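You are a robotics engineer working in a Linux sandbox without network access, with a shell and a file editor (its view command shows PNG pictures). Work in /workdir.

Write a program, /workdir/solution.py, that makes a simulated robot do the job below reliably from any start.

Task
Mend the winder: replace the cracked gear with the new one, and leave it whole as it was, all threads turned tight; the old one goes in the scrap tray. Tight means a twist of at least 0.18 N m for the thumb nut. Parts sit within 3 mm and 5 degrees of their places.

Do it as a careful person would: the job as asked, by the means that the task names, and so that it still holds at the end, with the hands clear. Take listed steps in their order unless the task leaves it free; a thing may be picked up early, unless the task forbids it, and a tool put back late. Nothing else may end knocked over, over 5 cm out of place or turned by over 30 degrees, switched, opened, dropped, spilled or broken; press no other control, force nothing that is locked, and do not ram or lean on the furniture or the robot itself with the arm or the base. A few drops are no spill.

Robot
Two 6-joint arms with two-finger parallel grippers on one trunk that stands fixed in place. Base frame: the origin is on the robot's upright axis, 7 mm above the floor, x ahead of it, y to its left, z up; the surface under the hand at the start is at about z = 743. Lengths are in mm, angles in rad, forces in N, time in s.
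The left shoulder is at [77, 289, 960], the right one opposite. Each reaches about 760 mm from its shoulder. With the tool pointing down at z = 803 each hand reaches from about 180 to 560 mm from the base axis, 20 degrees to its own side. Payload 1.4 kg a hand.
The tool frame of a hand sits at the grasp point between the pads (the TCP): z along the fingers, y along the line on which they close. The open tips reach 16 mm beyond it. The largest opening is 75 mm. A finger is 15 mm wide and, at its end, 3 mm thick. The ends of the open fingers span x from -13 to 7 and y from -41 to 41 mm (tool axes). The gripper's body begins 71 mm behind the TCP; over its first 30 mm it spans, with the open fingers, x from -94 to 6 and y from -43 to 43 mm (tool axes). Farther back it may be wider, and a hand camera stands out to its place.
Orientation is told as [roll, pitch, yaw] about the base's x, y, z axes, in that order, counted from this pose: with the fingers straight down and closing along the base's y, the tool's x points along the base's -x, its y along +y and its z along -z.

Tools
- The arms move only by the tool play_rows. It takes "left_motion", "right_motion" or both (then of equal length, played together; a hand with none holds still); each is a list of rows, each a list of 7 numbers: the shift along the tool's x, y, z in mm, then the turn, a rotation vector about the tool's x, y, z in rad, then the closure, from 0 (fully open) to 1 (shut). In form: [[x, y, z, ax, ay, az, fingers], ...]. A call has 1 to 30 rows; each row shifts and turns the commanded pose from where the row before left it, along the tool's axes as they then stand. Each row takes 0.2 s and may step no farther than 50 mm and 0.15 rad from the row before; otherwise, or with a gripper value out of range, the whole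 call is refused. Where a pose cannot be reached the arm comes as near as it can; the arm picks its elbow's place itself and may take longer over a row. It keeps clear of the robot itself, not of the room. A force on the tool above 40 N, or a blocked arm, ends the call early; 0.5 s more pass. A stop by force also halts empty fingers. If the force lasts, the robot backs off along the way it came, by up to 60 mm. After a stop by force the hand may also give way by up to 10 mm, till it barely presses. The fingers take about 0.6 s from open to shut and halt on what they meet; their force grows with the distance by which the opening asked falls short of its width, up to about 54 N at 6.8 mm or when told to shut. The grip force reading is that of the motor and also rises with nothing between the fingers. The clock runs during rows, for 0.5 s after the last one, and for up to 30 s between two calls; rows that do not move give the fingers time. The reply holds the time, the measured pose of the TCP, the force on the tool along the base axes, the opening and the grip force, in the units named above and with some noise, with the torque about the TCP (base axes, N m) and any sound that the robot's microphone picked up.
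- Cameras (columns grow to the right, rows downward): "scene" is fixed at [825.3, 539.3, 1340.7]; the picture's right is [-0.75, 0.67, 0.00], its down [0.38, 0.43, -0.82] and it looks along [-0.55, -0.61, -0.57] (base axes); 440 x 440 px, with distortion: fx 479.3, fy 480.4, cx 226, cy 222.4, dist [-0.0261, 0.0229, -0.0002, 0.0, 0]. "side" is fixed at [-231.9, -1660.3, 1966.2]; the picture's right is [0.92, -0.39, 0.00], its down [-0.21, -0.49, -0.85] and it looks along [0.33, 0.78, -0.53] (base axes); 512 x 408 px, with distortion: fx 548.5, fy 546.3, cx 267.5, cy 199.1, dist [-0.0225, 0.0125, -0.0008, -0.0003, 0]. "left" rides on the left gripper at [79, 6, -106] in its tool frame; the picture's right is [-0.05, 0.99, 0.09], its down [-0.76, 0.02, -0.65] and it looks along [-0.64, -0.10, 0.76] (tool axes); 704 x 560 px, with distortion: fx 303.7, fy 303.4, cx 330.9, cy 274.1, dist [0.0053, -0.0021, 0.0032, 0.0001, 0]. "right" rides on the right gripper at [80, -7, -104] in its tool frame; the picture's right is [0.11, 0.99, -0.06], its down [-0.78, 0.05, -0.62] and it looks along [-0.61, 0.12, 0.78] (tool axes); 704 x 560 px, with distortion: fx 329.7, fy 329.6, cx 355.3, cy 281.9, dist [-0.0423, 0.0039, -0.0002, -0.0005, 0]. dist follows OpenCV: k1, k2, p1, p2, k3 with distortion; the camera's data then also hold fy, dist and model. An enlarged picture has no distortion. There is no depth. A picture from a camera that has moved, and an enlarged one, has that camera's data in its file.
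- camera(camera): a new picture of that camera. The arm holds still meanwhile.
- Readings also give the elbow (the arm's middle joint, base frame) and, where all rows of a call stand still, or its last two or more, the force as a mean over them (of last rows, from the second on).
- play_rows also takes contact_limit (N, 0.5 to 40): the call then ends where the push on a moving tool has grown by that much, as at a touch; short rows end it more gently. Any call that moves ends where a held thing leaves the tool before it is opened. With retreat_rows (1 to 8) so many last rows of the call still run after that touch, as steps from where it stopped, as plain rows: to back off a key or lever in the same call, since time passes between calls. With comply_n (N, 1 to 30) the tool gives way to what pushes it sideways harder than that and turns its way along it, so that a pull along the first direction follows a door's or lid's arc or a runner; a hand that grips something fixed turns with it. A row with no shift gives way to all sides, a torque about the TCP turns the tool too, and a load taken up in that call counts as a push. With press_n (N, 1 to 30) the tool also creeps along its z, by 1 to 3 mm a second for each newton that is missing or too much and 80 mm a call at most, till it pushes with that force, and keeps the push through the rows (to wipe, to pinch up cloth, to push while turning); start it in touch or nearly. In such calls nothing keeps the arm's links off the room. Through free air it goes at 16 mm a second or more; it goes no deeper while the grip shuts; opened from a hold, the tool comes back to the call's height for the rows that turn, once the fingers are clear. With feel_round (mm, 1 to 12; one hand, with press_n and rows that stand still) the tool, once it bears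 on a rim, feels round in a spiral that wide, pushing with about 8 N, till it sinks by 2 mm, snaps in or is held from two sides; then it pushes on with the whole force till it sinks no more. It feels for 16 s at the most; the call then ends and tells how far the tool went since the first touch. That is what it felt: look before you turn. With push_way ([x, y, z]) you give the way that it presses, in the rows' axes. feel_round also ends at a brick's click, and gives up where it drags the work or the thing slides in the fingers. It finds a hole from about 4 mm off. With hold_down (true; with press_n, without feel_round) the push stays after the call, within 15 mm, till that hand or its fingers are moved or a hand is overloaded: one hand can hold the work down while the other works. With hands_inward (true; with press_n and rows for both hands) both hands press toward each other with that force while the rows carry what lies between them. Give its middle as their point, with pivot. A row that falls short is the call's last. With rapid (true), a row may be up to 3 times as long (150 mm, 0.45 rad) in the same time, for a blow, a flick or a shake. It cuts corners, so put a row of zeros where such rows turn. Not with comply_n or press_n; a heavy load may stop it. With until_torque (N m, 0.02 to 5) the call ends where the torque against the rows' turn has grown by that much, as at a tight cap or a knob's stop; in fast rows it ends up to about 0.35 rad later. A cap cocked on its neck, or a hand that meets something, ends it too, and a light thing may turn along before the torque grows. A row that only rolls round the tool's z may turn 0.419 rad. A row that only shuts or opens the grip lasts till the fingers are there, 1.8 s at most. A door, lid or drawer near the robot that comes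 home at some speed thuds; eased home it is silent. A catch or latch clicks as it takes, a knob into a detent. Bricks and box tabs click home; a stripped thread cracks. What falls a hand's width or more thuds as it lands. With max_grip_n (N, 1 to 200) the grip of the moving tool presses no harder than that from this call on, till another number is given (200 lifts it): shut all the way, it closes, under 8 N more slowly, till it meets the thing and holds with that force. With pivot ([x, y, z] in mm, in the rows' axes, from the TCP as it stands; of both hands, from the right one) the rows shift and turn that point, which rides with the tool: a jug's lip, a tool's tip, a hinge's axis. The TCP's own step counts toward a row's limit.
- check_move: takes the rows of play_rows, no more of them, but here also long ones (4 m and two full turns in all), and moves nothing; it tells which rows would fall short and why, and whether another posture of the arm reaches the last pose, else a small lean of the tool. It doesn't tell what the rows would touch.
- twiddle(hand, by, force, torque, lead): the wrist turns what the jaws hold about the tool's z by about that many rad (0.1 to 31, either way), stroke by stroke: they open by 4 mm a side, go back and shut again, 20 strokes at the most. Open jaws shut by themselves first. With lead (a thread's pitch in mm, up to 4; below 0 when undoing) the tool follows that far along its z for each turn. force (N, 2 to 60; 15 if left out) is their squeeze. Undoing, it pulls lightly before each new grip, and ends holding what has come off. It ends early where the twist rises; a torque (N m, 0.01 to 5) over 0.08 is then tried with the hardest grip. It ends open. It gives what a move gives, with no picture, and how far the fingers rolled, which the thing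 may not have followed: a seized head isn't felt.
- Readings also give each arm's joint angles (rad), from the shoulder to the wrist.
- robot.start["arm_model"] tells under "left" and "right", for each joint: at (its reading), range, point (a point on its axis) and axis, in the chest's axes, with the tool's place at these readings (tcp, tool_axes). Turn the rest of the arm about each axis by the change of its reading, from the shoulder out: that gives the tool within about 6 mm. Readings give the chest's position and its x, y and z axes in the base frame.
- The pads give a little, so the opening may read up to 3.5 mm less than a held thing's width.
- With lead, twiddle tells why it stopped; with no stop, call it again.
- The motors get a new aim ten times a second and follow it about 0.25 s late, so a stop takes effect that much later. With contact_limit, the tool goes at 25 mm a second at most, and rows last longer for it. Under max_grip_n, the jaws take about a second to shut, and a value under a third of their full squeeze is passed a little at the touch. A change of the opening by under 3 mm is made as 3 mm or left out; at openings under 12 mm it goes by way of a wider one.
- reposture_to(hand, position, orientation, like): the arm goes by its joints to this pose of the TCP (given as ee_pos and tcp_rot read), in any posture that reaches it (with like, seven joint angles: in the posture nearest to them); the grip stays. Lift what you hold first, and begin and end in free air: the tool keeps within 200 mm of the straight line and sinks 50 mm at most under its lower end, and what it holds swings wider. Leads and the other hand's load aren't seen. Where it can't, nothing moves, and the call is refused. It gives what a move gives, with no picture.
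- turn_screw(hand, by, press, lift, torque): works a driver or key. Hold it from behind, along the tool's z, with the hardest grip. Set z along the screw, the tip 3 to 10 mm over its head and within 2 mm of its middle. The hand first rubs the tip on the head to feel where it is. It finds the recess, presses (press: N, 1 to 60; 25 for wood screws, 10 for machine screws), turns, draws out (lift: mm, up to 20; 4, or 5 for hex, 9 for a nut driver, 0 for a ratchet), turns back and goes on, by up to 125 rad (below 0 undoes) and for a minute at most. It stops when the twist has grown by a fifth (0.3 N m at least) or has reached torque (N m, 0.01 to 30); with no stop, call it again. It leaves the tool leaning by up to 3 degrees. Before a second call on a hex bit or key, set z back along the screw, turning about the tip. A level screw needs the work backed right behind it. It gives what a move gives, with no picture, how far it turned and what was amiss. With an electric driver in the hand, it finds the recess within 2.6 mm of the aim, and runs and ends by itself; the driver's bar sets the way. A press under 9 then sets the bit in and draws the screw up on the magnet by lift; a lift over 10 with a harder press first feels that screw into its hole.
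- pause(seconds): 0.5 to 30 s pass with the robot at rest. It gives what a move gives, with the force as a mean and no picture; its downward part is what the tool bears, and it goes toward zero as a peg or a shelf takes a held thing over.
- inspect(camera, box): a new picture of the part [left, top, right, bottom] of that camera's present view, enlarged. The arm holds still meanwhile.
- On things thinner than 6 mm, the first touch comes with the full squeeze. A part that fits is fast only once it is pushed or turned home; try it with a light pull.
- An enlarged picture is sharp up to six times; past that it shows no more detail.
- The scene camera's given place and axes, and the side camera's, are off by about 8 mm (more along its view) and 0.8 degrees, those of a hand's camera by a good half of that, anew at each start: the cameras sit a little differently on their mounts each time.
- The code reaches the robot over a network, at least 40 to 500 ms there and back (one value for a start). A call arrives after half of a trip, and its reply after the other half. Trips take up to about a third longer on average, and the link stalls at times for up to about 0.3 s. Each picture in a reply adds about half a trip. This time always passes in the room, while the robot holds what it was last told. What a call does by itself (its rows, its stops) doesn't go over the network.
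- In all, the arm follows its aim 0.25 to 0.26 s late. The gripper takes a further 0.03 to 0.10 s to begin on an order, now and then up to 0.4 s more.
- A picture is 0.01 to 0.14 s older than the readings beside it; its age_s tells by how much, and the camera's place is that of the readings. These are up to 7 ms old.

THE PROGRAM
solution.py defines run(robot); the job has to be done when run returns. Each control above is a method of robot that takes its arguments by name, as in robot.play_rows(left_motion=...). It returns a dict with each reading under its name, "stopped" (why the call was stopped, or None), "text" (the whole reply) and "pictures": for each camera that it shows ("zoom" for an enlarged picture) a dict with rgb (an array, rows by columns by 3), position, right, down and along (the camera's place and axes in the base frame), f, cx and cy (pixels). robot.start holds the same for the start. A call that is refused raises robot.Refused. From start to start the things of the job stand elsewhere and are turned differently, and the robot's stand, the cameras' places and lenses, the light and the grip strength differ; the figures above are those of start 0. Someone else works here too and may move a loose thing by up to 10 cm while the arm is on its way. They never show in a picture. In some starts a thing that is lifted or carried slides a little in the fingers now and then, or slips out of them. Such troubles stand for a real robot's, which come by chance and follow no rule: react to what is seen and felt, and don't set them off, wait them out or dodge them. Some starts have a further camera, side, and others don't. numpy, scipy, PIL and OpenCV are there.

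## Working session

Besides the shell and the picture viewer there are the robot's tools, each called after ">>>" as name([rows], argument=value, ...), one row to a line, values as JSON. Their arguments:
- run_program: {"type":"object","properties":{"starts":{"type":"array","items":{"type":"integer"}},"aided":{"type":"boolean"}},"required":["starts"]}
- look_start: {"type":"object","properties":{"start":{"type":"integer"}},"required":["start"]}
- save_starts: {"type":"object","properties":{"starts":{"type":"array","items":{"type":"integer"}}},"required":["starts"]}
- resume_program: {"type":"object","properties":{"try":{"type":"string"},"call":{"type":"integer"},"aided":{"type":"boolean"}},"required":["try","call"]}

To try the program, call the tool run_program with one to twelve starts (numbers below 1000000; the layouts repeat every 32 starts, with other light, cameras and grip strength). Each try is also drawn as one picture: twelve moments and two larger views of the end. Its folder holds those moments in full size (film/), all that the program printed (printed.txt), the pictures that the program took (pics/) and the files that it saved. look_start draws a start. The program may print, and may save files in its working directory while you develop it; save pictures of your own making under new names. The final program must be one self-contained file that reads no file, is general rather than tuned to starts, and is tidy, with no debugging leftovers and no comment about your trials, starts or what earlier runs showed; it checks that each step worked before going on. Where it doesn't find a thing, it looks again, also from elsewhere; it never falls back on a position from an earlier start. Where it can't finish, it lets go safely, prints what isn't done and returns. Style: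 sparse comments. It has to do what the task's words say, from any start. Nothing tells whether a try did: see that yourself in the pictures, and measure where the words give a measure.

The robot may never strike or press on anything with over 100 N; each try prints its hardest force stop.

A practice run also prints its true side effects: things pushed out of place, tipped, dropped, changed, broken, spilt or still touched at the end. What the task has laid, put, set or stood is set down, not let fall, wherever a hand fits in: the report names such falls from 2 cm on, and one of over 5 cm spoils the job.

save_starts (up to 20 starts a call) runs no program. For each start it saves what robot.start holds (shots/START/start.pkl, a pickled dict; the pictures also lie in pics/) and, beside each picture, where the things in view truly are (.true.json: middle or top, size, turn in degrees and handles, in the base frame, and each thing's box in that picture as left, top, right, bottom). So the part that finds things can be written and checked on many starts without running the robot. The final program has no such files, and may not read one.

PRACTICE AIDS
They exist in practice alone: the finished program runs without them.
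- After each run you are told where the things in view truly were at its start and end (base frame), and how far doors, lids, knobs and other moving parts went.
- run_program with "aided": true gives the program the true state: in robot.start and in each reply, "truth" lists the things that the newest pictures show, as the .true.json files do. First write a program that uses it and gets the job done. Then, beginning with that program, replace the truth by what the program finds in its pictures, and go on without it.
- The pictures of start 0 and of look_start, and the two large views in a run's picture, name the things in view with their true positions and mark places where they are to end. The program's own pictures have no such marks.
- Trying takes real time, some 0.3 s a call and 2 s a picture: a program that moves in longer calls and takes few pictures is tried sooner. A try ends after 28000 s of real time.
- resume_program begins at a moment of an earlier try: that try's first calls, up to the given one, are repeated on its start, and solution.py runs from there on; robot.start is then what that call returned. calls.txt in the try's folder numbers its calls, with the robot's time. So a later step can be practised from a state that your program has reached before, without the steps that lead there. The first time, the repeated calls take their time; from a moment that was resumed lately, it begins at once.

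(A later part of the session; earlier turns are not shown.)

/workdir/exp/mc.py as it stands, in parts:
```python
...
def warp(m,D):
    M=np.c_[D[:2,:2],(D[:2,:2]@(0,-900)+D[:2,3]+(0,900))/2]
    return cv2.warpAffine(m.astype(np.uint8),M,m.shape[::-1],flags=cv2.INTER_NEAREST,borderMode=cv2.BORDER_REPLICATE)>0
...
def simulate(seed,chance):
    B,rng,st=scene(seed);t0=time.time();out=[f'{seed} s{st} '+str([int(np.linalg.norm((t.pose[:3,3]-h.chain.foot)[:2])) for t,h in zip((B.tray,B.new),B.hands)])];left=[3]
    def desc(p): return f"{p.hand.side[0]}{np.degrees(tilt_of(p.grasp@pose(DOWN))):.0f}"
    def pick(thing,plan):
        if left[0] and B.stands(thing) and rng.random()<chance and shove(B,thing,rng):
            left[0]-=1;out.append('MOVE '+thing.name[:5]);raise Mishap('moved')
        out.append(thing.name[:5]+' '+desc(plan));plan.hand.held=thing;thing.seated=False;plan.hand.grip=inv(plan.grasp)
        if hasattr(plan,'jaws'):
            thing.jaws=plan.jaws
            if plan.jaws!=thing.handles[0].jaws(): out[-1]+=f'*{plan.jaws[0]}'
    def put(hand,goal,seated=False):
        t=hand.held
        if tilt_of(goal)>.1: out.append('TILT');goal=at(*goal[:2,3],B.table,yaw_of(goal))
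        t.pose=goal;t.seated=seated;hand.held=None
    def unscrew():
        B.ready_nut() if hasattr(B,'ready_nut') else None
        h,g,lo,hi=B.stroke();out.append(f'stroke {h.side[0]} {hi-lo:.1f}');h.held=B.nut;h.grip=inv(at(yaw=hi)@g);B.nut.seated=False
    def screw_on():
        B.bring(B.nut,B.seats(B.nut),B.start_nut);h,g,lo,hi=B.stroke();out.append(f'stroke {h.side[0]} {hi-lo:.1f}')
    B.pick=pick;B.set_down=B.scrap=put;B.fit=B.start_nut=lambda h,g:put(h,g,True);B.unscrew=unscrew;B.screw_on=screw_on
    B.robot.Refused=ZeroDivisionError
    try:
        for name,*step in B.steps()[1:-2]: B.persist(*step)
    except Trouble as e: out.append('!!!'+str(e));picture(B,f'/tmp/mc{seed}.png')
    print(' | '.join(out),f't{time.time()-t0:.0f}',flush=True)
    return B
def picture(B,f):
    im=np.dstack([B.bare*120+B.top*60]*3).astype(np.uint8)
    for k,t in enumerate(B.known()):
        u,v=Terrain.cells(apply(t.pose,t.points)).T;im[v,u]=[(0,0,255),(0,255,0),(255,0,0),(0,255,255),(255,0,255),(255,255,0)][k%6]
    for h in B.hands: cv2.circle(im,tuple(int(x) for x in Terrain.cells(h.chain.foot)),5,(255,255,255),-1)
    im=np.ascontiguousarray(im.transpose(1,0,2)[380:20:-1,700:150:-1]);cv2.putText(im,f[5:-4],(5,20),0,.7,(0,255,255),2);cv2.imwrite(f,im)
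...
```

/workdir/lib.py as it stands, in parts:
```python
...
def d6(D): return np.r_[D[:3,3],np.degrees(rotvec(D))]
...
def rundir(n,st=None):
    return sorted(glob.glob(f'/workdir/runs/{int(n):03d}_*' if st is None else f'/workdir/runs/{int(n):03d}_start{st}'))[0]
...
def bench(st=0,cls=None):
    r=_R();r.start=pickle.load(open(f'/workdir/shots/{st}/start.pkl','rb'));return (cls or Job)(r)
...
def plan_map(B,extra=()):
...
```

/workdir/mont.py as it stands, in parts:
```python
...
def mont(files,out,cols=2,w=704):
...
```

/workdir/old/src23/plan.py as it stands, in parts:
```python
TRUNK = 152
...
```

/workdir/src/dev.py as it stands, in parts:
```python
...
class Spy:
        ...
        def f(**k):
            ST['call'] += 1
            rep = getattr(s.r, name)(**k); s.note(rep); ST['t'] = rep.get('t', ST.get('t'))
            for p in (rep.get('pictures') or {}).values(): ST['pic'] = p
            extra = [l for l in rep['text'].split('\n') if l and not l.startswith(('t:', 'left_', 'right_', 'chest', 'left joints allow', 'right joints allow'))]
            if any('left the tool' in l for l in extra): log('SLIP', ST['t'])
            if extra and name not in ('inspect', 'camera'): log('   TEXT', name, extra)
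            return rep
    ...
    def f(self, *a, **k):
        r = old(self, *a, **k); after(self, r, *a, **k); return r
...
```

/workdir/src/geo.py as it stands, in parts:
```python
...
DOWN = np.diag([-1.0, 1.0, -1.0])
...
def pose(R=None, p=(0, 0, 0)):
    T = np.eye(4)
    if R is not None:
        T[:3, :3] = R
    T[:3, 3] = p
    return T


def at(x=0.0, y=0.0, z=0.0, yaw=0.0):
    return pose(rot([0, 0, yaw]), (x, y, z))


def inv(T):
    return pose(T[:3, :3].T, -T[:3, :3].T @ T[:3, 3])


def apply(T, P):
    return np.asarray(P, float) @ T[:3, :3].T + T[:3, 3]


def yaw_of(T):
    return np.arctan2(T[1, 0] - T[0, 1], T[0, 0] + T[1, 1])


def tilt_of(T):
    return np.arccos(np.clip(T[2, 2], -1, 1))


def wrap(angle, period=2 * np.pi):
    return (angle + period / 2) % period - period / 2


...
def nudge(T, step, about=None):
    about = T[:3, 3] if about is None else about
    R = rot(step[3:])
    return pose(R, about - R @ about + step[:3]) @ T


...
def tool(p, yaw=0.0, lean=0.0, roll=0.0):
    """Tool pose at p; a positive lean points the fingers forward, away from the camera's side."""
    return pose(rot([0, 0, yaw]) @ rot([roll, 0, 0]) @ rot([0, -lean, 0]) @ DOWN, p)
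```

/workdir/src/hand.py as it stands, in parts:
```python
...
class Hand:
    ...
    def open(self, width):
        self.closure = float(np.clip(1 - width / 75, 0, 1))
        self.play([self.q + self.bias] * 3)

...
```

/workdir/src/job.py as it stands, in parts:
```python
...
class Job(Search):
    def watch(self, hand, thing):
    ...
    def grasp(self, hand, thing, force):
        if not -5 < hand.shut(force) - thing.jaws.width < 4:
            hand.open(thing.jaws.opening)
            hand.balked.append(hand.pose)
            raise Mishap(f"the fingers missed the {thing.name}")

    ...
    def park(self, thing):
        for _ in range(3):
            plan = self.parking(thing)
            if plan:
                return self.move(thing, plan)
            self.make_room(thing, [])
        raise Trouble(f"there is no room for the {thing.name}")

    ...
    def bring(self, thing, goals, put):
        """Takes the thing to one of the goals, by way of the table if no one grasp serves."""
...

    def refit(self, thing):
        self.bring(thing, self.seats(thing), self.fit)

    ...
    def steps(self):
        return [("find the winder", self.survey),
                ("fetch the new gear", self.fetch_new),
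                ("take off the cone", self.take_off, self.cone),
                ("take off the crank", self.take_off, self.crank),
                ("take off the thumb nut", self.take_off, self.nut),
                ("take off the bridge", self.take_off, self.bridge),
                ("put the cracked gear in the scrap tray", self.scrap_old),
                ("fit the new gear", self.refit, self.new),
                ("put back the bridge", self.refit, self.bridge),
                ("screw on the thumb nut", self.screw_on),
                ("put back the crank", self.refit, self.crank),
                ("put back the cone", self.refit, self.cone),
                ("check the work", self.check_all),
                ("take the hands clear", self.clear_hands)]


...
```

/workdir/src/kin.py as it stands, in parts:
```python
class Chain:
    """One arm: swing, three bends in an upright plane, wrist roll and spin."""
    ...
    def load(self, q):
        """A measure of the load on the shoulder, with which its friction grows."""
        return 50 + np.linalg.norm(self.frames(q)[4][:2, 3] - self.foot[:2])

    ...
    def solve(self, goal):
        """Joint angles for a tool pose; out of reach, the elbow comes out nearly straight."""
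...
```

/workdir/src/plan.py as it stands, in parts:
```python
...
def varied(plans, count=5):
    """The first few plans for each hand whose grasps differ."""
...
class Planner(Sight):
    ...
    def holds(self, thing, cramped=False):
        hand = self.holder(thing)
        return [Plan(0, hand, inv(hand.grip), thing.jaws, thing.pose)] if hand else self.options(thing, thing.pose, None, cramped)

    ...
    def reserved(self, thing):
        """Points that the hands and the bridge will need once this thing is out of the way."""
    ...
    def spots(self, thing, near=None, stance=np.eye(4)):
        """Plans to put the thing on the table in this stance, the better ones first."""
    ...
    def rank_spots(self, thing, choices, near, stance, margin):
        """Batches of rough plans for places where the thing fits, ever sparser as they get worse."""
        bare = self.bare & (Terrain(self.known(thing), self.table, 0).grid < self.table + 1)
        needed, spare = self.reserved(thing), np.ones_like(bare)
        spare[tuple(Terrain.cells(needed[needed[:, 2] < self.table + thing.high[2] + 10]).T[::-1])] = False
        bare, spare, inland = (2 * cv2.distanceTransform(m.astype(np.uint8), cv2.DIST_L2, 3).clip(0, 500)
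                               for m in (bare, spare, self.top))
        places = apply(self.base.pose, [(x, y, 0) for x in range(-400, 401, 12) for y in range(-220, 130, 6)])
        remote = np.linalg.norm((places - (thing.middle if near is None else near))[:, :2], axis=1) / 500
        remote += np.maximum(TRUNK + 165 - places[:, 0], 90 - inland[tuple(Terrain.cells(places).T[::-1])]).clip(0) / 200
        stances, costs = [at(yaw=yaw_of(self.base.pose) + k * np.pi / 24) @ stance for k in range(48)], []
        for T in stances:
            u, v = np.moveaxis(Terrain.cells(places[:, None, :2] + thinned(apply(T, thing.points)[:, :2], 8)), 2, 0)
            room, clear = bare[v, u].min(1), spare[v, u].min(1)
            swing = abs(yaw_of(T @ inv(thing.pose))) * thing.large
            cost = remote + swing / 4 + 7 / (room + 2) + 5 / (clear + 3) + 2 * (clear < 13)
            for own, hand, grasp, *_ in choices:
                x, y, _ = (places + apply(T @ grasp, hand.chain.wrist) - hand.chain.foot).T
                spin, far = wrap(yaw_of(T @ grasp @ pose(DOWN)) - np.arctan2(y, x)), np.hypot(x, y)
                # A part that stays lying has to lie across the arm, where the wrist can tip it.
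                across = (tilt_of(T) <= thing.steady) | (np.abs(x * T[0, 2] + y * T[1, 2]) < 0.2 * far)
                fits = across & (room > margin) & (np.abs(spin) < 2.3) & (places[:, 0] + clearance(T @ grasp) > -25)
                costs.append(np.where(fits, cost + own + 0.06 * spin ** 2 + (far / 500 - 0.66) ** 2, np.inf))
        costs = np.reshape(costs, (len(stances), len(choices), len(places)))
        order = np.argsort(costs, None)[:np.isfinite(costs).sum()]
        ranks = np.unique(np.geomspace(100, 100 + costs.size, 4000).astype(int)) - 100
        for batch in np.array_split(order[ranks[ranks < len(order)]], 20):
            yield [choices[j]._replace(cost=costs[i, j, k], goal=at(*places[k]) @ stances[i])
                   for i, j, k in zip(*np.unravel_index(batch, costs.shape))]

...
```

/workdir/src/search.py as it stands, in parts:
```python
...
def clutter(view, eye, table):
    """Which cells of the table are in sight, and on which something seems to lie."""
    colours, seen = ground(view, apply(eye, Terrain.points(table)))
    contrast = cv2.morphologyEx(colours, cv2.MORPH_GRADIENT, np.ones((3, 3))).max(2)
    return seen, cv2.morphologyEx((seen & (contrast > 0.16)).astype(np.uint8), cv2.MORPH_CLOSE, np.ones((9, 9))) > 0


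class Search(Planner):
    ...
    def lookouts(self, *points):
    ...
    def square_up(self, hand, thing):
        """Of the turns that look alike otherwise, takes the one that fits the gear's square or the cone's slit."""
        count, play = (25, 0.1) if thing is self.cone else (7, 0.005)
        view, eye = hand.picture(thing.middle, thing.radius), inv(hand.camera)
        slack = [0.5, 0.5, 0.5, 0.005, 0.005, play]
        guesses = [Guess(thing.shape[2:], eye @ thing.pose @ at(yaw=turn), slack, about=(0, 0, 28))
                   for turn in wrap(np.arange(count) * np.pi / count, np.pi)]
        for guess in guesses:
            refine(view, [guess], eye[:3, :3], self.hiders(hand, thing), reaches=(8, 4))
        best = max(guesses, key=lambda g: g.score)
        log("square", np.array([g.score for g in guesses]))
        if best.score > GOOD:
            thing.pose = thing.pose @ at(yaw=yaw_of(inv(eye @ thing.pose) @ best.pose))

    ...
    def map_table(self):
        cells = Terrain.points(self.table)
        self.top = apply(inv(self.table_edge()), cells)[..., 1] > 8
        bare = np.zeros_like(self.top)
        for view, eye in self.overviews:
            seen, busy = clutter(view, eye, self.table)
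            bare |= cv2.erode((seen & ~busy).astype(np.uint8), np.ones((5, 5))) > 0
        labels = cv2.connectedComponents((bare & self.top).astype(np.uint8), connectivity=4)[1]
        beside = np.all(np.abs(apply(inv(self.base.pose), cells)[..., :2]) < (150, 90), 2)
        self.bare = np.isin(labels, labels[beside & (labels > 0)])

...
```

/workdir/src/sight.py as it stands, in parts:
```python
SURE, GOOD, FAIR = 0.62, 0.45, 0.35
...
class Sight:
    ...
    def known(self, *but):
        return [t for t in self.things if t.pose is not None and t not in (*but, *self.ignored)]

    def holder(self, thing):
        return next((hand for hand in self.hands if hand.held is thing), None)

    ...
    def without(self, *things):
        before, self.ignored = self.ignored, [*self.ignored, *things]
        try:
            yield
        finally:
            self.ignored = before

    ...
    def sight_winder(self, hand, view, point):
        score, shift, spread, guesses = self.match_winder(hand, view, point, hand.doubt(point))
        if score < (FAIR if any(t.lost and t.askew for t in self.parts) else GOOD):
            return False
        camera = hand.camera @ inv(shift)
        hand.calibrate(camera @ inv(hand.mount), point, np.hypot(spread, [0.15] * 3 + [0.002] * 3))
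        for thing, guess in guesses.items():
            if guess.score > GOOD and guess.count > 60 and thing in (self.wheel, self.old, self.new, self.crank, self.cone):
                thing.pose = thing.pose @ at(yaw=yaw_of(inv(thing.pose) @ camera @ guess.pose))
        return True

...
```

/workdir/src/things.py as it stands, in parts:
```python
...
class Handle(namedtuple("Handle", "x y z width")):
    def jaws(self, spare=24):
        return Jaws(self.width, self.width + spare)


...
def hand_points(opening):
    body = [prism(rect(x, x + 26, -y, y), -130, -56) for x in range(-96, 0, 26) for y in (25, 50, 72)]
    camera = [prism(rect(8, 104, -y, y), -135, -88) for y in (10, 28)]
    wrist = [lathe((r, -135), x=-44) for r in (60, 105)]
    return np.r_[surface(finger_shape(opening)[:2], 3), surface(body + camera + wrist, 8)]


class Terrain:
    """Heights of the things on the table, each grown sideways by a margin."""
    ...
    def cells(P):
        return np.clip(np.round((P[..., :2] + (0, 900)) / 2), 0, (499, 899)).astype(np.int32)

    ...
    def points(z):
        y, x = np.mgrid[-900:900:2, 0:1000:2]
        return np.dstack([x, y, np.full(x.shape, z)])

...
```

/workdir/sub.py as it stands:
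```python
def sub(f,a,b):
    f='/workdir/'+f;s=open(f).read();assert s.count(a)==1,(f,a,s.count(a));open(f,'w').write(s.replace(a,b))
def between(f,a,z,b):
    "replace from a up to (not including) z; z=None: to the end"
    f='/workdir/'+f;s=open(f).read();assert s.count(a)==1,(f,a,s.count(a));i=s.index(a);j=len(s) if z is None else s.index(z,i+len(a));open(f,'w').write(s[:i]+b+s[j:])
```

```bash
cd /workdir && cp -r src old/src33b && cat > /tmp/e1.py <<'E'
from sub import sub
# 1. gear train
sub('src/search.py','''        """Of the turns that look alike otherwise, takes the one that fits the gear's square or the cone's slit."""
        count, play = (25, 0.1) if thing is self.cone else (7, 0.005)
        view, eye = hand.picture(thing.middle, thing.radius), inv(hand.camera)
''','''        """Of the turns that look alike otherwise, takes the one that fits a gear's square or the cone's slit."""
        count, play = {self.cone: (25, 0.1), self.wheel: (20, 0.005), self.new: (7, 0.005)}[thing]
        view, eye = hand.picture(thing.middle, min(thing.radius, 60)), inv(hand.camera)
''')
sub('src/sight.py','''            if guess.score > GOOD and guess.count > 60 and thing in (self.wheel, self.old, self.new, self.crank, self.cone):
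                thing.pose = thing.pose @ at(yaw=yaw_of(inv(thing.pose) @ camera @ guess.pose))
''','''            if guess.score > GOOD and guess.count > 60 and thing not in (self.base, self.bridge, self.nut):
                turn = yaw_of(inv(thing.pose) @ camera @ guess.pose)
                thing.pose = thing.pose @ at(yaw=wrap(turn, np.pi / 20) if thing is self.wheel else turn)
''')
sub('src/job.py','''    def refit(self, thing):
        self.bring(''','''    def refit(self, thing, hub=None):
        if hub:
            if self.holder(thing):
                self.park(thing)
            hand = next(self.lookouts(hub.middle))
            self.watch(hand, hub)
            self.square_up(hand, hub)
        self.bring(''')
sub('src/job.py','self.refit, self.crank)','self.refit, self.crank, self.wheel)')
sub('src/job.py','self.refit, self.cone)','self.refit, self.cone, self.new)')
E
./py /tmp/e1.py; cat > exp/mc20.py <<'E'
import sys
a=sys.argv;sys.argv=a[:1]
exec(open('/workdir/exp/mc.py').read())
SC=[]
for st in (20,52):
    F=sorted(glob.glob(rundir(34,st)+'/ck_*.pkl'),key=lambda f:int(f.split('_')[-1][:-4]));SC.append(F[0])
def scene(seed):
    rng=np.random.default_rng(seed)
    c=pickle.load(open(SC[seed%2],'rb'));B=bench(20)
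    W=c['things']['winder'][0];D=nudge(np.eye(4),np.r_[rng.normal(0,(15,25)),0,0,0,rng.normal(0,0.04)],W[:3,3])
    for t in B.things:
        T=c['things'][t.name][0];t.pose=None if T is None else D@T
    for h,x in zip(B.hands,c['hands']): h.errors=x['errors']
    B.top,B.bare=warp(c['extra']['top'],D),warp(c['extra']['bare'],D)
    x,y,_=np.moveaxis(apply(inv(B.base.pose),Terrain.points(B.table)),2,0)
    if 'r' in a[1]: B.bare|=(x>140)&(x<330)&(y<90)&B.top&(Terrain([B.new],0,12).grid==0)
    if 's' in a[1]: B.bare|=B.top&(Terrain(B.known(B.leaflet),0,14).grid>0)
    return B,rng,20
for seed in range(int(a[2]),int(a[3])): simulate(seed,float(a[4]))
E
(timeout 550 ./py exp/mc20.py r 0 10 0 > /tmp/a.txt 2>&1 &  timeout 550 ./py exp/mc20.py rs 10 20 0 > /tmp/b.txt 2>&1; wait); cut -c1-330 /tmp/a.txt /tmp/b.txt | head -24
```

```text
0 s20 [165, 701] | new g r50*21 | cone l17 | crank r26 | stroke l 3.2 | !!!there is no room to move the bridge t79
Traceback (most recent call last):
  File "/workdir/exp/mc20.py", line 19, in <module>
    for seed in range(int(a[2]),int(a[3])): simulate(seed,float(a[4]))
                                            ~~~~~~~~^^^^^^^^^^^^^^^^^^
  File "<string>", line 31, in simulate
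  File "/workdir/exp/mc20.py", line 16, in scene
    if 'r' in a[1]: B.bare|=(x>140)&(x<330)&(y<90)&B.top&(Terrain([B.new],0,12).grid==0)
                                                          ~~~~~~~^^^^^^^^^^^^^^
  File "/workdir/src/things.py", line 65, in __init__
    blocks = [apply(t.pose, s.edges[:, 0]) for t in things for s in t.shape if len(s.faces)]
              ~~~~~^^^^^^^^^^^^^^^^^^^^^^^
  File "/workdir/src/geo.py", line 42, in apply
    return np.asarray(P, float) @ T[:3, :3].T + T[:3, 3]
                                  ~^^^^^^^^
TypeError: 'NoneType' object is not subscriptable
Traceback (most recent call last):
  File "/workdir/exp/mc20.py", line 19, in <module>
    for seed in range(int(a[2]),int(a[3])): simulate(seed,float(a[4]))
                                            ~~~~~~~~^^^^^^^^^^^^^^^^^^
  File "<string>", line 52, in simulate
  File "/workdir/src/job.py", line 420, in persist
    return step(*things)
  File "/workdir/src/job.py", line 273, in refit
```

```bash
cd /workdir && cat > /tmp/e2.py <<'E'
from sub import sub
sub('exp/mc.py',"    B.robot.Refused=ZeroDivisionError\n","    B.robot.Refused=ZeroDivisionError;B.lookouts=lambda *a:iter(B.hands);B.watch=B.square_up=B.look_round=B.look=lambda *a:None\n")
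sub('exp/mc.py',"        t.pose=goal;t.seated=seated;hand.held=None\n","        t.pose=goal;t.seated=seated;hand.held=None\n        if t is B.bridge and not seated: out[-1]+=' '+str(d6(inv(B.base.pose)@goal)[[0,1,5]].round().astype(int))\n")
sub('exp/mc20.py',"    for h,x in zip(B.hands,c['hands']): h.errors","    B.new.pose=B.base.pose@at(231,61)\n    for h,x in zip(B.hands,c['hands']): h.errors")
E
./py /tmp/e2.py; for st in 20 52; do head -14 runs/034_start$st/log.txt | grep -E "winder|REC" | tail -4 | cut -c1-200; done
(timeout 550 ./py exp/mc20.py r 0 8 0 > /tmp/a.txt 2>&1 &  timeout 550 ./py exp/mc20.py rs 0 8 0 > /tmp/b.txt 2>&1; wait); cut -c1-330 /tmp/a.txt /tmp/b.txt | head -24
```

```text
[29] REC new gear False [119. 109. -0.] M 0.05 58
[31] REC new gear False [-166. 12. -0.] M 0.05 63
[32] REC new gear False [-195. -75. -0.] M 0.04 64
[36] REC new gear True [159. 108. 0.] M 0.55 72
[32] REC new gear False [-237. -52. -0.] M 0.02 61
[40] LOOK right winder True W 0.68 [-4.8 -2.7 2.7 0.2 0.2 0.2] [0. 0. 0.] y0.0 t0.0 TRUE [429 123 752] y-35 t0
[41] CHECKPOINT find the winder 79 72.3
[44] LOOK left winder True W 0.83 [1.7 2.5 -6.4 0.6 0.8 -0.2] M 0.16 [14.9 41.1 0.2 0. 0. -1.5] [0. 0. 0.] y0.0 t0.0 TRUE [429 123 752] y-35 t0
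0 s20 [165, 702] | new g r50*21 | cone l17 | crank r26 | stroke l 3.2 | !!!there is no room to move the bridge t85
1 s20 [173, 713] | new g l47*21 | cone l17 | crank r43 | stroke l 3.2 | bridg l17*38 [-88 110   7] | crack l26*21 | new g l34 | bridg l17*38 | thumb l9 | stroke l 3.2 | crank r43 | cone l9 t51
2 s20 [174, 690] | new g r47*21 | cone r43 | crank l9 | stroke l 3.2 | !!!there is no room to move the bridge t73
3 s20 [201, 697] | new g r47*21 | cone r26 | crank r26 | stroke l 3.2 | cone l9 | crank r43 | bridg r34 [248  -4  30] | crack l17 | new g l17 | bridg r34 | thumb l9 | stroke l 3.2 | crank r43*30 | crank r26 | cone r26 t114
4 s20 [145, 698] | new g l47*21 | cone r34 | crank r26 | stroke l 3.2 | !!!there is no room to move the bridge t79
5 s20 [157, 667] | new g r43 | cone r34 | crank r26 | stroke l 3.2 | bridg l17*38 [-76 110   8] | crack l34*21 | new g r26 | bridg l17*38 | thumb l9 | stroke l 3.2 | crank r17 | cone r34 t45
6 s20 [220, 713] | cone l17 | crank l17 | stroke l 3.2 | !!!there is no room to move the bridge t69
0 s20 [165, 702] | new g r50*21 | cone l26 | crank r34 | stroke l 3.2 | bridg l17*38 [-184   26  -83] | crack l26*21 | new g r34 | bridg l9*38 | thumb l9 | stroke l 3.2 | crank r34 | cone l26 t59
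1 s20 [173, 713] | new g l47*21 | cone l17 | crank l9 | stroke l 3.2 | cone l9 | cone l9 | cone l9 | !!!there is no room for the bridge t177
2 s20 [174, 690] | new g r47*21 | cone l26 | crank r34 | stroke l 3.2 | bridg l17*38 [-184   26   97] | crack l26*21 | new g r34 | bridg l9*38 | thumb l9 | stroke l 3.2 | crank r34 | cone l26 t55
3 s20 [201, 697] | new g r47*21 | cone r26 | crank r26 | stroke l 3.2 | cone l0 | new g r34 | bridg l17*38 [-100  110    7] | crack l17 | new g r34 | bridg l26 | thumb l9 | stroke l 3.2 | crank r26 | cone l34 t124
```

```bash
cd /workdir && cat > /tmp/e3.py <<'E'
from sub import sub
sub('src/search.py','''        bare = np.zeros_like(self.top)
        for view''','''        # Known things are kept clear by their shapes; their edges and shadows don't count as clutter.
        bare = Terrain(self.known(self.leaflet, *[hand.held for hand in self.hands]), 0, 14).grid > 0
        for view''')
sub('src/plan.py','''        bare = self.bare & (Terrain(self.known(thing), self.table, 0).grid < self.table + 1)
''','''        overhang = ~self.top & (Terrain.points(0)[..., 0] > TRUNK + 25) & (thing is self.bridge and margin < 6)
        bare = overhang | self.bare & (Terrain(self.known(thing), self.table, 0).grid < self.table + 1)
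''')
sub('src/plan.py','''        remote = np.linalg''','''        places = places[inland[tuple(Terrain.cells(places).T[::-1])] > 25 * thing.large]
        remote = np.linalg''')
E
./py /tmp/e3.py; (timeout 570 ./py exp/mc20.py rs 0 8 0 > /tmp/a.txt 2>&1 &  timeout 570 ./py exp/mc20.py rs 8 16 0 > /tmp/b.txt 2>&1; wait); cut -c1-330 /tmp/a.txt /tmp/b.txt | head -24
```

```text
0 s20 [165, 702] | new g r50*21 | cone l17 | crank l17 | stroke l 3.2 | !!!there is no room to move the bridge t71
1 s20 [173, 713] | new g l47*21 | cone l17 | crank l9 | stroke l 3.2 | cone l9 | cone l9 | cone l9 | !!!there is no room for the bridge t155
2 s20 [174, 690] | new g r47*21 | cone l26 | crank r34 | stroke l 3.2 | bridg l17*38 [-184   26   97] | crack l26*21 | new g r34 | bridg l9*38 | thumb l9 | stroke l 3.2 | crank r34 | cone l26 t51
3 s20 [201, 697] | new g r47*21 | cone r26 | crank r26 | stroke l 3.2 | bridg r26*38 [284 -52  52] | crack l17 | new g l17 | bridg r34 | thumb l9 | stroke l 3.2 | crank r26 | cone r26 t28
4 s20 [145, 698] | new g r50*21 | cone l17 | crank r26 | stroke l 3.2 | !!!there is no room to move the bridge t71
8 s20 [152, 648] | new g r43 | cone l17 | crank r26 | stroke l 3.2 | bridg l17*38 [-184   26   97] | crack l34*21 | new g r26 | bridg l9*38 | thumb l9 | stroke l 3.2 | crank r26 | cone l17 t53
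9 s20 [171, 676] | new g r43 | cone l17 | crank r34 | stroke l 3.2 | bridg l17*38 [-100  110    7] | crack l26*21 | new g r34 | bridg l17*38 | thumb l9 | stroke l 3.2 | crank r34 | cone l9 t51
10 s20 [157, 668] | new g r43 | cone l17 | crank r34 | stroke l 3.2 | bridg l17*38 [-184   26  -83] | crack l34*21 | new g r26 | bridg l9*38 | thumb l9 | stroke l 3.2 | crank r34 | cone l17 t50
11 s20 [163, 722] | new g l47*21 | cone l17 | crank r43 | stroke l 3.2 | bridg l17*38 [-100  110    7] | crack l34*21 | new g l34 | bridg l26*38 [176 -52  45] | bridg l34 | thumb l9 | stroke l 3.2 | crank r43 | cone l17 t45
12 s20 [166, 716] | new g l47*21 | cone r34 | crank l17 | stroke l 3.2 | !!!there is no room to move the bridge t74
13 s20 [199, 692] | new g r47*21 | cone r26 | crank l17 | stroke l 3.2 | bridg r34*38 [272 -58  38] | crack l26 | crack l9 | new g r34 | bridg r34 | thumb l17 | stroke l 3.2 | crank l9 | cone r26 t38
14 s20 [191, 683] | new g r47*21 | cone l26 | crank l17 | stroke l 3.2 | !!!there is no room to move the bridge t71
```

View /tmp/mc1.png

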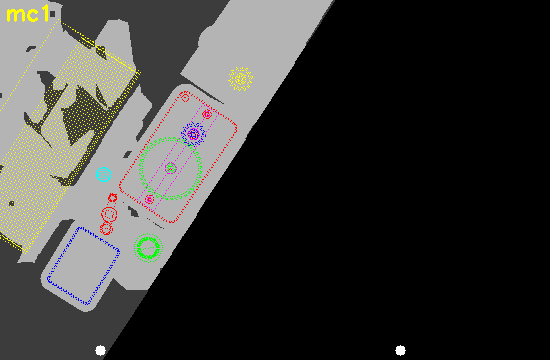

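```bash
cd /workdir && cat > /tmp/d1.py <<'E'
import sys
seeds=[int(x) for x in sys.argv[1:]]
sys.argv=['x','rs','0','0','0']
exec(open('/workdir/exp/mc20.py').read())
ims=[]
for seed in seeds:
    B,rng,st=scene(seed)
    def show(tag):
        with B.without(*[t for t in B.parts if t.seated]):
            t=time.time();P=list(islice(B.spots(B.bridge),4))
        print(seed,tag,[(p.hand.side[0],round(float(p.cost),1),int(p.jaws.opening),int(p.grasp[0,3]),int(np.degrees(tilt_of(p.grasp@pose(DOWN)))),d6(inv(B.base.pose)@p.goal)[[0,1,5]].round().astype(int).tolist()) for p in P],round(time.time()-t))
        ims.append(plan_map(B,[apply(p.goal,B.bridge.points) for p in P[:1]]+[apply(p.goal@p.grasp,hand_points(50)) for p in P[:1]])[50:,100:500])
    for t in (B.new,B.cone,B.crank):
        p=next(B.spots(t,B.base.middle if t is B.new else None));t.pose=p.goal;t.seated=False
        print(t.name,p.hand.side,round(p.cost,1));show(t.name)
mont(ims,'/tmp/m.png',3,500)
E
./py /tmp/d1.py 0 12 | head -30
```

```text
new gear right 1.7
0 new gear [('l', 2.6, 50, 0, 0, [-184, 26, -83])] 7
cone left 1.3
0 cone [('l', 2.7, 50, -5, 17, [-184, 26, -83])] 7
crank left 4.9
0 crank [] 7
new gear left 2.0
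12 new gear [] 8
cone right 1.4
12 cone [] 7
crank left 1.6
12 crank [] 7
```

View /tmp/m.png

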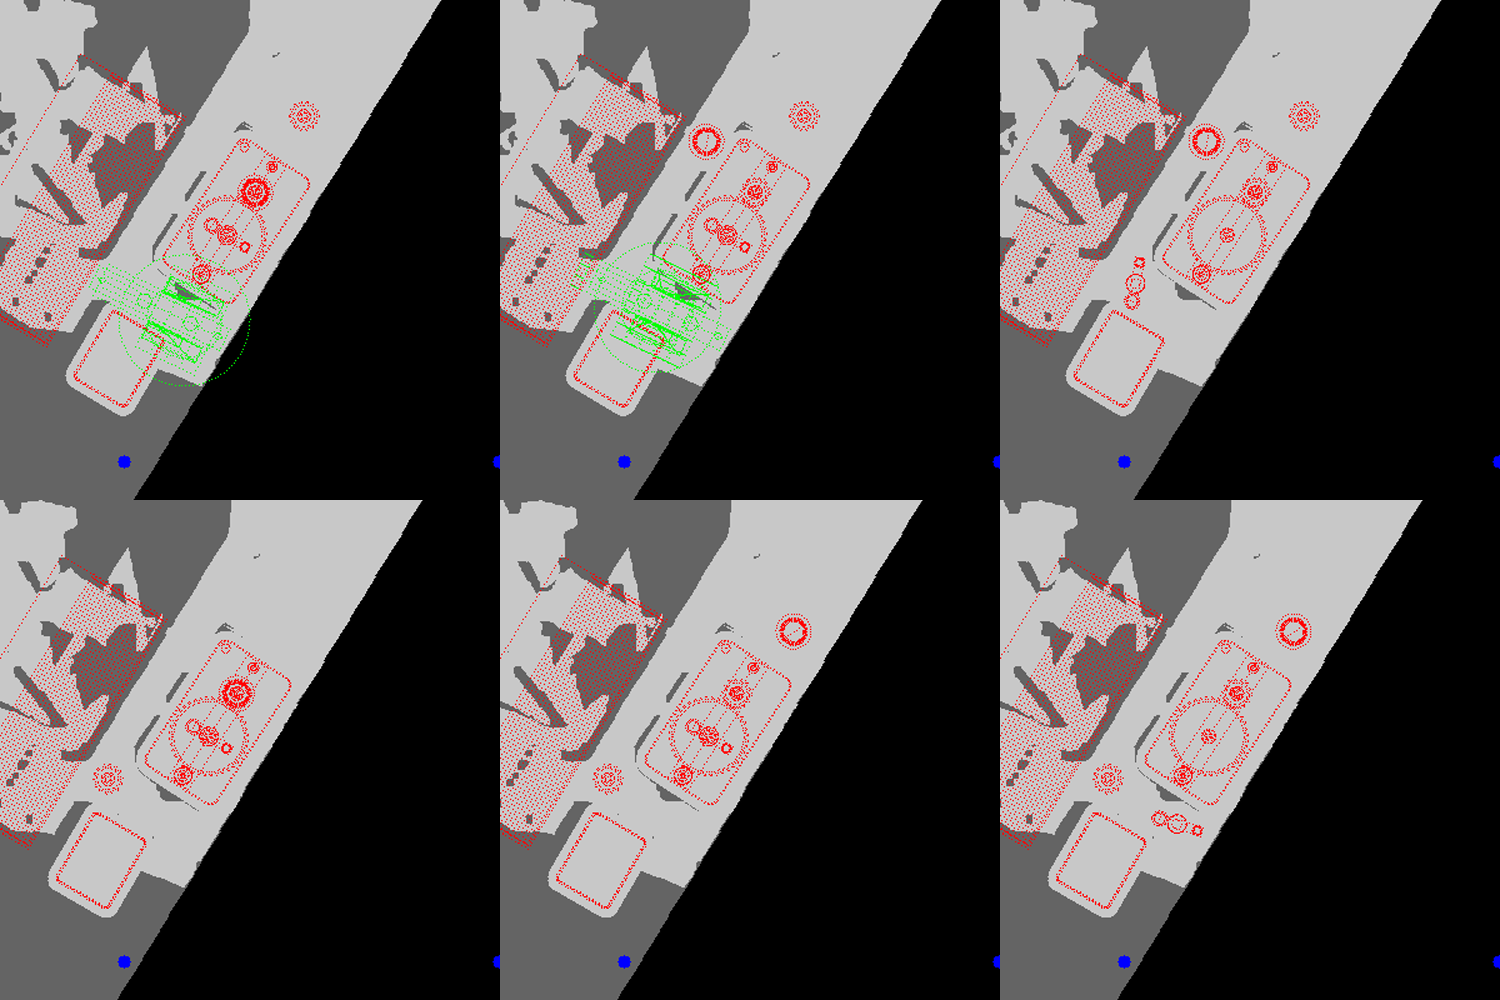

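```bash
cd /workdir && cat src/kin.py; cat > /tmp/d2.py <<'E'
import sys
sys.argv=['x','rs','0','0','0']
exec(open('/workdir/exp/mc20.py').read())
ims=[]
for seed,n in ((0,2),(12,0),(1,0),(4,2)):
    B,rng,st=scene(seed)
    L=(B.new,B.cone,B.crank)
    for t in L[:n]:
        p=next(B.spots(t,B.base.middle if t is B.new else None));t.pose=p.goal;t.seated=False
    t=L[n]
    for cr in (0,1):
        H=B.holds(t,cr);print(seed,t.name,cr,len(H),[(p.hand.side[0],int(np.degrees(tilt_of(p.grasp@pose(DOWN)))),round(float(p.cost),1)) for p in varied(H)])
    N=B.reserved(t);N=N[N[:,2]<B.table+t.high[2]+10]
    ims.append(plan_map(B,[N])[50:,100:520])
mont(ims,'/tmp/m.png',4,450)
E
./py /tmp/d2.py | head -30
```

```text
class Chain:
    """One arm: swing, three bends in an upright plane, wrist roll and spin."""

    def __init__(self, start, side):
        m = start["arm_model"][side]
        used = [i for i, a in enumerate(m["axis"]) if np.any(a)]
        chest = pose(np.array(start["chest axes"]).T, start["chest position"])
        points = apply(chest, np.array(m["point"])[used])
        axes = unit(np.array(m["axis"])[used] @ chest[:3, :3].T)
        self.foot = np.r_[points[0, :2], points[1, 2]]
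        swing = np.arctan2(-axes[1, 0], axes[1, 1])
        plane = inv(at(*self.foot, swing))
        points, axes = apply(plane, points), axes @ plane[:3, :3].T
        tcp = plane @ chest @ pose(rot(rotvec(np.array(m["tool_axes"]).T)), m["tcp"])
        along = np.linalg.lstsq(np.c_[axes[4], -axes[5]], points[5] - points[4], rcond=None)[0]
        wrist = points[4] + along[0] * axes[4]
        pitch = self.wrist_angles(tcp[:3, :3])[0]
        self.shoulder = points[1, 0]
        self.upper, self.fore = np.linalg.norm(np.diff(points[1:4], axis=0), axis=1)
        self.drop = rot([0, -pitch, 0]) @ (wrist - points[3]) * [1, 0, 1]
        self.wrist = apply(inv(tcp), wrist)
        self.tip = pose(DOWN) @ pose(p=-self.wrist)
        signs = np.sign([axes[0, 2], *axes[1:4, 1], axes[4] @ rot([0, pitch, 0])[:, 0], -axes[5] @ tcp[:3, 2]])
        spans = np.array(m["range"])[used] - np.array(m["at"])[used, None]
        self.low, self.high = np.sort(self.solve(inv(plane) @ tcp)[:, None] + signs[:, None] * spans).T

    @staticmethod
    def wrist_angles(R):
        R = R @ DOWN
        return np.arctan2(R[0, 2], R[2, 2]), np.arcsin(np.clip(-R[1, 2], -1, 1)), np.arctan2(R[1, 0], R[1, 1])

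    def frames(self, q):
        links = [at(*self.foot, q[0]), pose(rot([0, q[1], 0]), (self.shoulder, 0, 0)),
                 pose(rot([0, q[2], 0]), (self.upper, 0, 0)), pose(rot([0, q[3], 0]), (self.fore, 0, 0)),
                 pose(rot([q[4], 0, 0]), self.drop), at(yaw=q[5]), self.tip]
        return list(accumulate(links, np.matmul))

    def forward(self, q):
        return self.frames(q)[-1]

    def load(self, q):
        """A measure of the load on the shoulder, with which its friction grows."""
        return 50 + np.linalg.norm(self.frames(q)[4][:2, 3] - self.foot[:2])

    def jacobian(self, q):
        *joints, tip = self.frames(q)
        axes = np.array([T[:3, k] for T, k in zip(joints, (2, 1, 1, 1, 0, 2))])
        return np.c_[np.cross(axes, [tip[:3, 3] - T[:3, 3] for T in joints]), axes].T

    def solve(self, goal):
        """Joint angles for a tool pose; out of reach, the elbow comes out nearly straight."""
        w = apply(goal, self.wrist) - self.foot
        swing = np.arctan2(w[1], w[0])
        pitch, roll, spin = self.wrist_angles(rot([0, 0, -swing]) @ goal[:3, :3])
        x, _, z = np.array([np.hypot(w[0], w[1]) - self.shoulder, 0, w[2]]) - rot([0, pitch, 0]) @ self.drop
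        stretch = (x * x + z * z - self.upper ** 2 - self.fore ** 2) / (2 * self.upper * self.fore)
        bend = np.arccos(np.clip(stretch, -1, 0.965))
        lift = np.arctan2(-z, x) - np.arctan2(self.fore * np.sin(bend), self.upper + self.fore * np.cos(bend))
        return np.array([swing, lift, bend, pitch - lift - bend, roll, spin])

    def room(self, q):
        return min((q - self.low).min(), (self.high - q).min(), q[2] - 0.34)
0 crank 0 60 [('l', 17, 0.2), ('r', 25, 0.2), ('l', 8, 0.2), ('r', 25, 0.3), ('l', 17, 0.3), ('r', 25, 0.3), ('r', 34, 0.3), ('r', 34, 0.3), ('l', 8, 0.3), ('l', 17, 0.3)]
0 crank 1 314 [('r', 25, 0.2), ('l', 8, 0.2), ('r', 34, 0.3), ('r', 34, 0.3), ('l', 8, 0.3), ('l', 17, 0.3), ('l', 25, 0.4), ('l', 0, 0.4), ('r', 42, 0.5), ('r', 17, 1.1)]
12 new gear 0 0 []
12 new gear 1 1 [('l', 46, 0.8)]
1 new gear 0 0 []
1 new gear 1 2 [('l', 46, 0.9), ('r', 50, 1.3)]
4 crank 0 60 [('r', 25, 0.2), ('l', 8, 0.2), ('r', 25, 0.2), ('r', 25, 0.2), ('l', 17, 0.2), ('l', 17, 0.3), ('l', 25, 0.3), ('r', 34, 0.3), ('l', 8, 0.3), ('r', 34, 0.3)]
4 crank 1 323 [('r', 25, 0.2), ('l', 17, 0.2), ('l', 8, 0.3), ('l', 8, 0.3), ('r', 34, 0.3), ('r', 34, 0.3), ('l', 17, 0.4), ('l', 25, 0.4), ('r', 42, 0.5), ('r', 17, 1.1)]
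```

View /tmp/m.png

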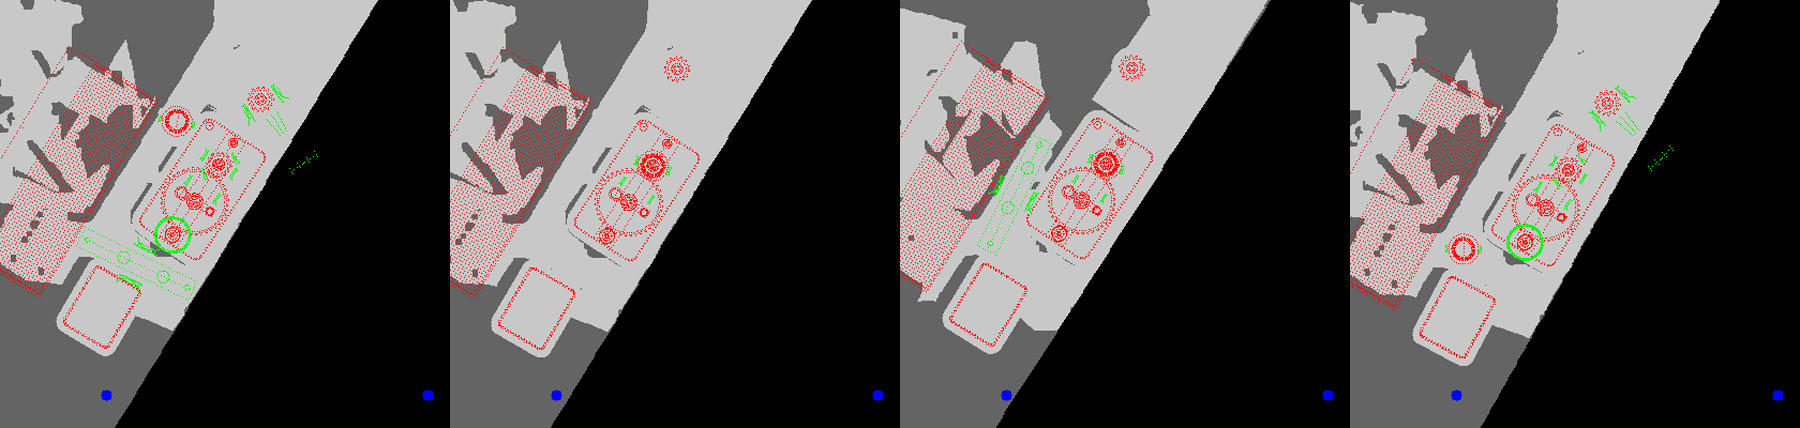

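```bash
cd /workdir && cat > /tmp/e4.py <<'E'
from sub import sub, between
s=open('src/kin.py').read()
a=s.index('    def solve(self, goal):')
s=s[:a]+'''    def solve(self, goal, shifts=0):
        """Joint angles for a tool pose, or for each of its shifts; out of reach, the elbow comes out nearly straight."""
        x, y, z = (apply(goal, self.wrist) - self.foot + shifts).T
        swing, R = np.arctan2(y, x), goal[:3, :3] @ DOWN
        axes = np.multiply.outer(R[0] + 1j * R[1], np.exp(-1j * swing))
        pitch, roll = np.arctan2(axes[2].real, R[2, 2]), np.arcsin(np.clip(-axes[2].imag, -1, 1))
        span = np.hypot(x, y) - self.shoulder - 1j * z - (self.drop[0] - 1j * self.drop[2]) * np.exp(1j * pitch)
        stretch = (abs(span) ** 2 - self.upper ** 2 - self.fore ** 2) / (2 * self.upper * self.fore)
        bend = np.arccos(np.clip(stretch, -1, 0.965))
        lift = np.angle(span / (self.upper + self.fore * np.exp(1j * bend)))
        return np.array([swing, lift, bend, pitch - lift - bend, roll, np.arctan2(axes[0].imag, axes[1].imag)]).T

    def room(self, q):
        return np.minimum(np.minimum(q - self.low, self.high - q).min(-1), q[..., 2] - 0.34)
'''
s=s.replace('''    @staticmethod
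    def wrist_angles(R):
        R = R @ DOWN
        return np.arctan2(R[0, 2], R[2, 2]), np.arcsin(np.clip(-R[1, 2], -1, 1)), np.arctan2(R[1, 0], R[1, 1])

''','').replace("pitch = self.wrist_angles(tcp[:3, :3])[0]","pitch = np.arctan2(-tcp[0, 2], -tcp[2, 2])")
open('src/kin.py','w').write(s)
E
./py /tmp/e4.py; cat > /tmp/t1.py <<'E'
from lib import *
ns=dict(globals());exec(open('old/src33b/kin.py').read(),ns)
S=pickle.load(open('shots/3/start.pkl','rb'));A=Chain(S,'left');O=ns['Chain'](S,'left')
print(A.low-O.low,A.high-O.high,A.drop)
rng=np.random.default_rng(0);G=[tool(rng.uniform((150,-200,750),(750,600,1100)),rng.uniform(-2,2),rng.uniform(-.8,.9),rng.normal(0,.2)) for _ in range(3000)]
print(max(np.abs(A.solve(g)-O.solve(g)).max() for g in G), max(abs(A.room(A.solve(g))-O.room(O.solve(g))) for g in G))
for C in (A,O):
    t=time.time();[C.room(C.solve(g)) for g in G];print((time.time()-t)/3)
P=rng.normal(0,50,(600,3));t=time.time();Q=A.solve(G[0],P);r=A.room(Q);print((time.time()-t)*1e3,np.abs(Q[5]-A.solve(at(*P[5])@G[0])).max(),r.shape)
E
./py /tmp/t1.py | head; grep -n "wrist_angles\|varied\|alike" src/*.py exp/mc.py
```

```text
[0. 0. 0. 0. 0. 0.] [0. 0. 0. 0. 0. 0.] [ -0.    -0.   -73.99]
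1.6653345369377348e-15 1.6653345369377348e-15
0.03191971778869629
0.03755315144856771
0.24819374084472656 1.1102230246251565e-16 (600,)
src/plan.py:59:    return cost + 2 / ahead + sum(alike(T, B) for B in hand.balked) if ahead > 80 * least else np.inf
src/plan.py:62:def alike(A, B):
src/plan.py:66:def varied(plans, count=5):
src/plan.py:71:        if len(grasps) < count and not any(alike(plan.grasp, G) for G in grasps):
src/plan.py:171:            choices = varied(p for p in self.holds(thing, cramped)
src/search.py:72:        """Of the turns that look alike otherwise, takes the one that fits a gear's square or the cone's slit."""
```

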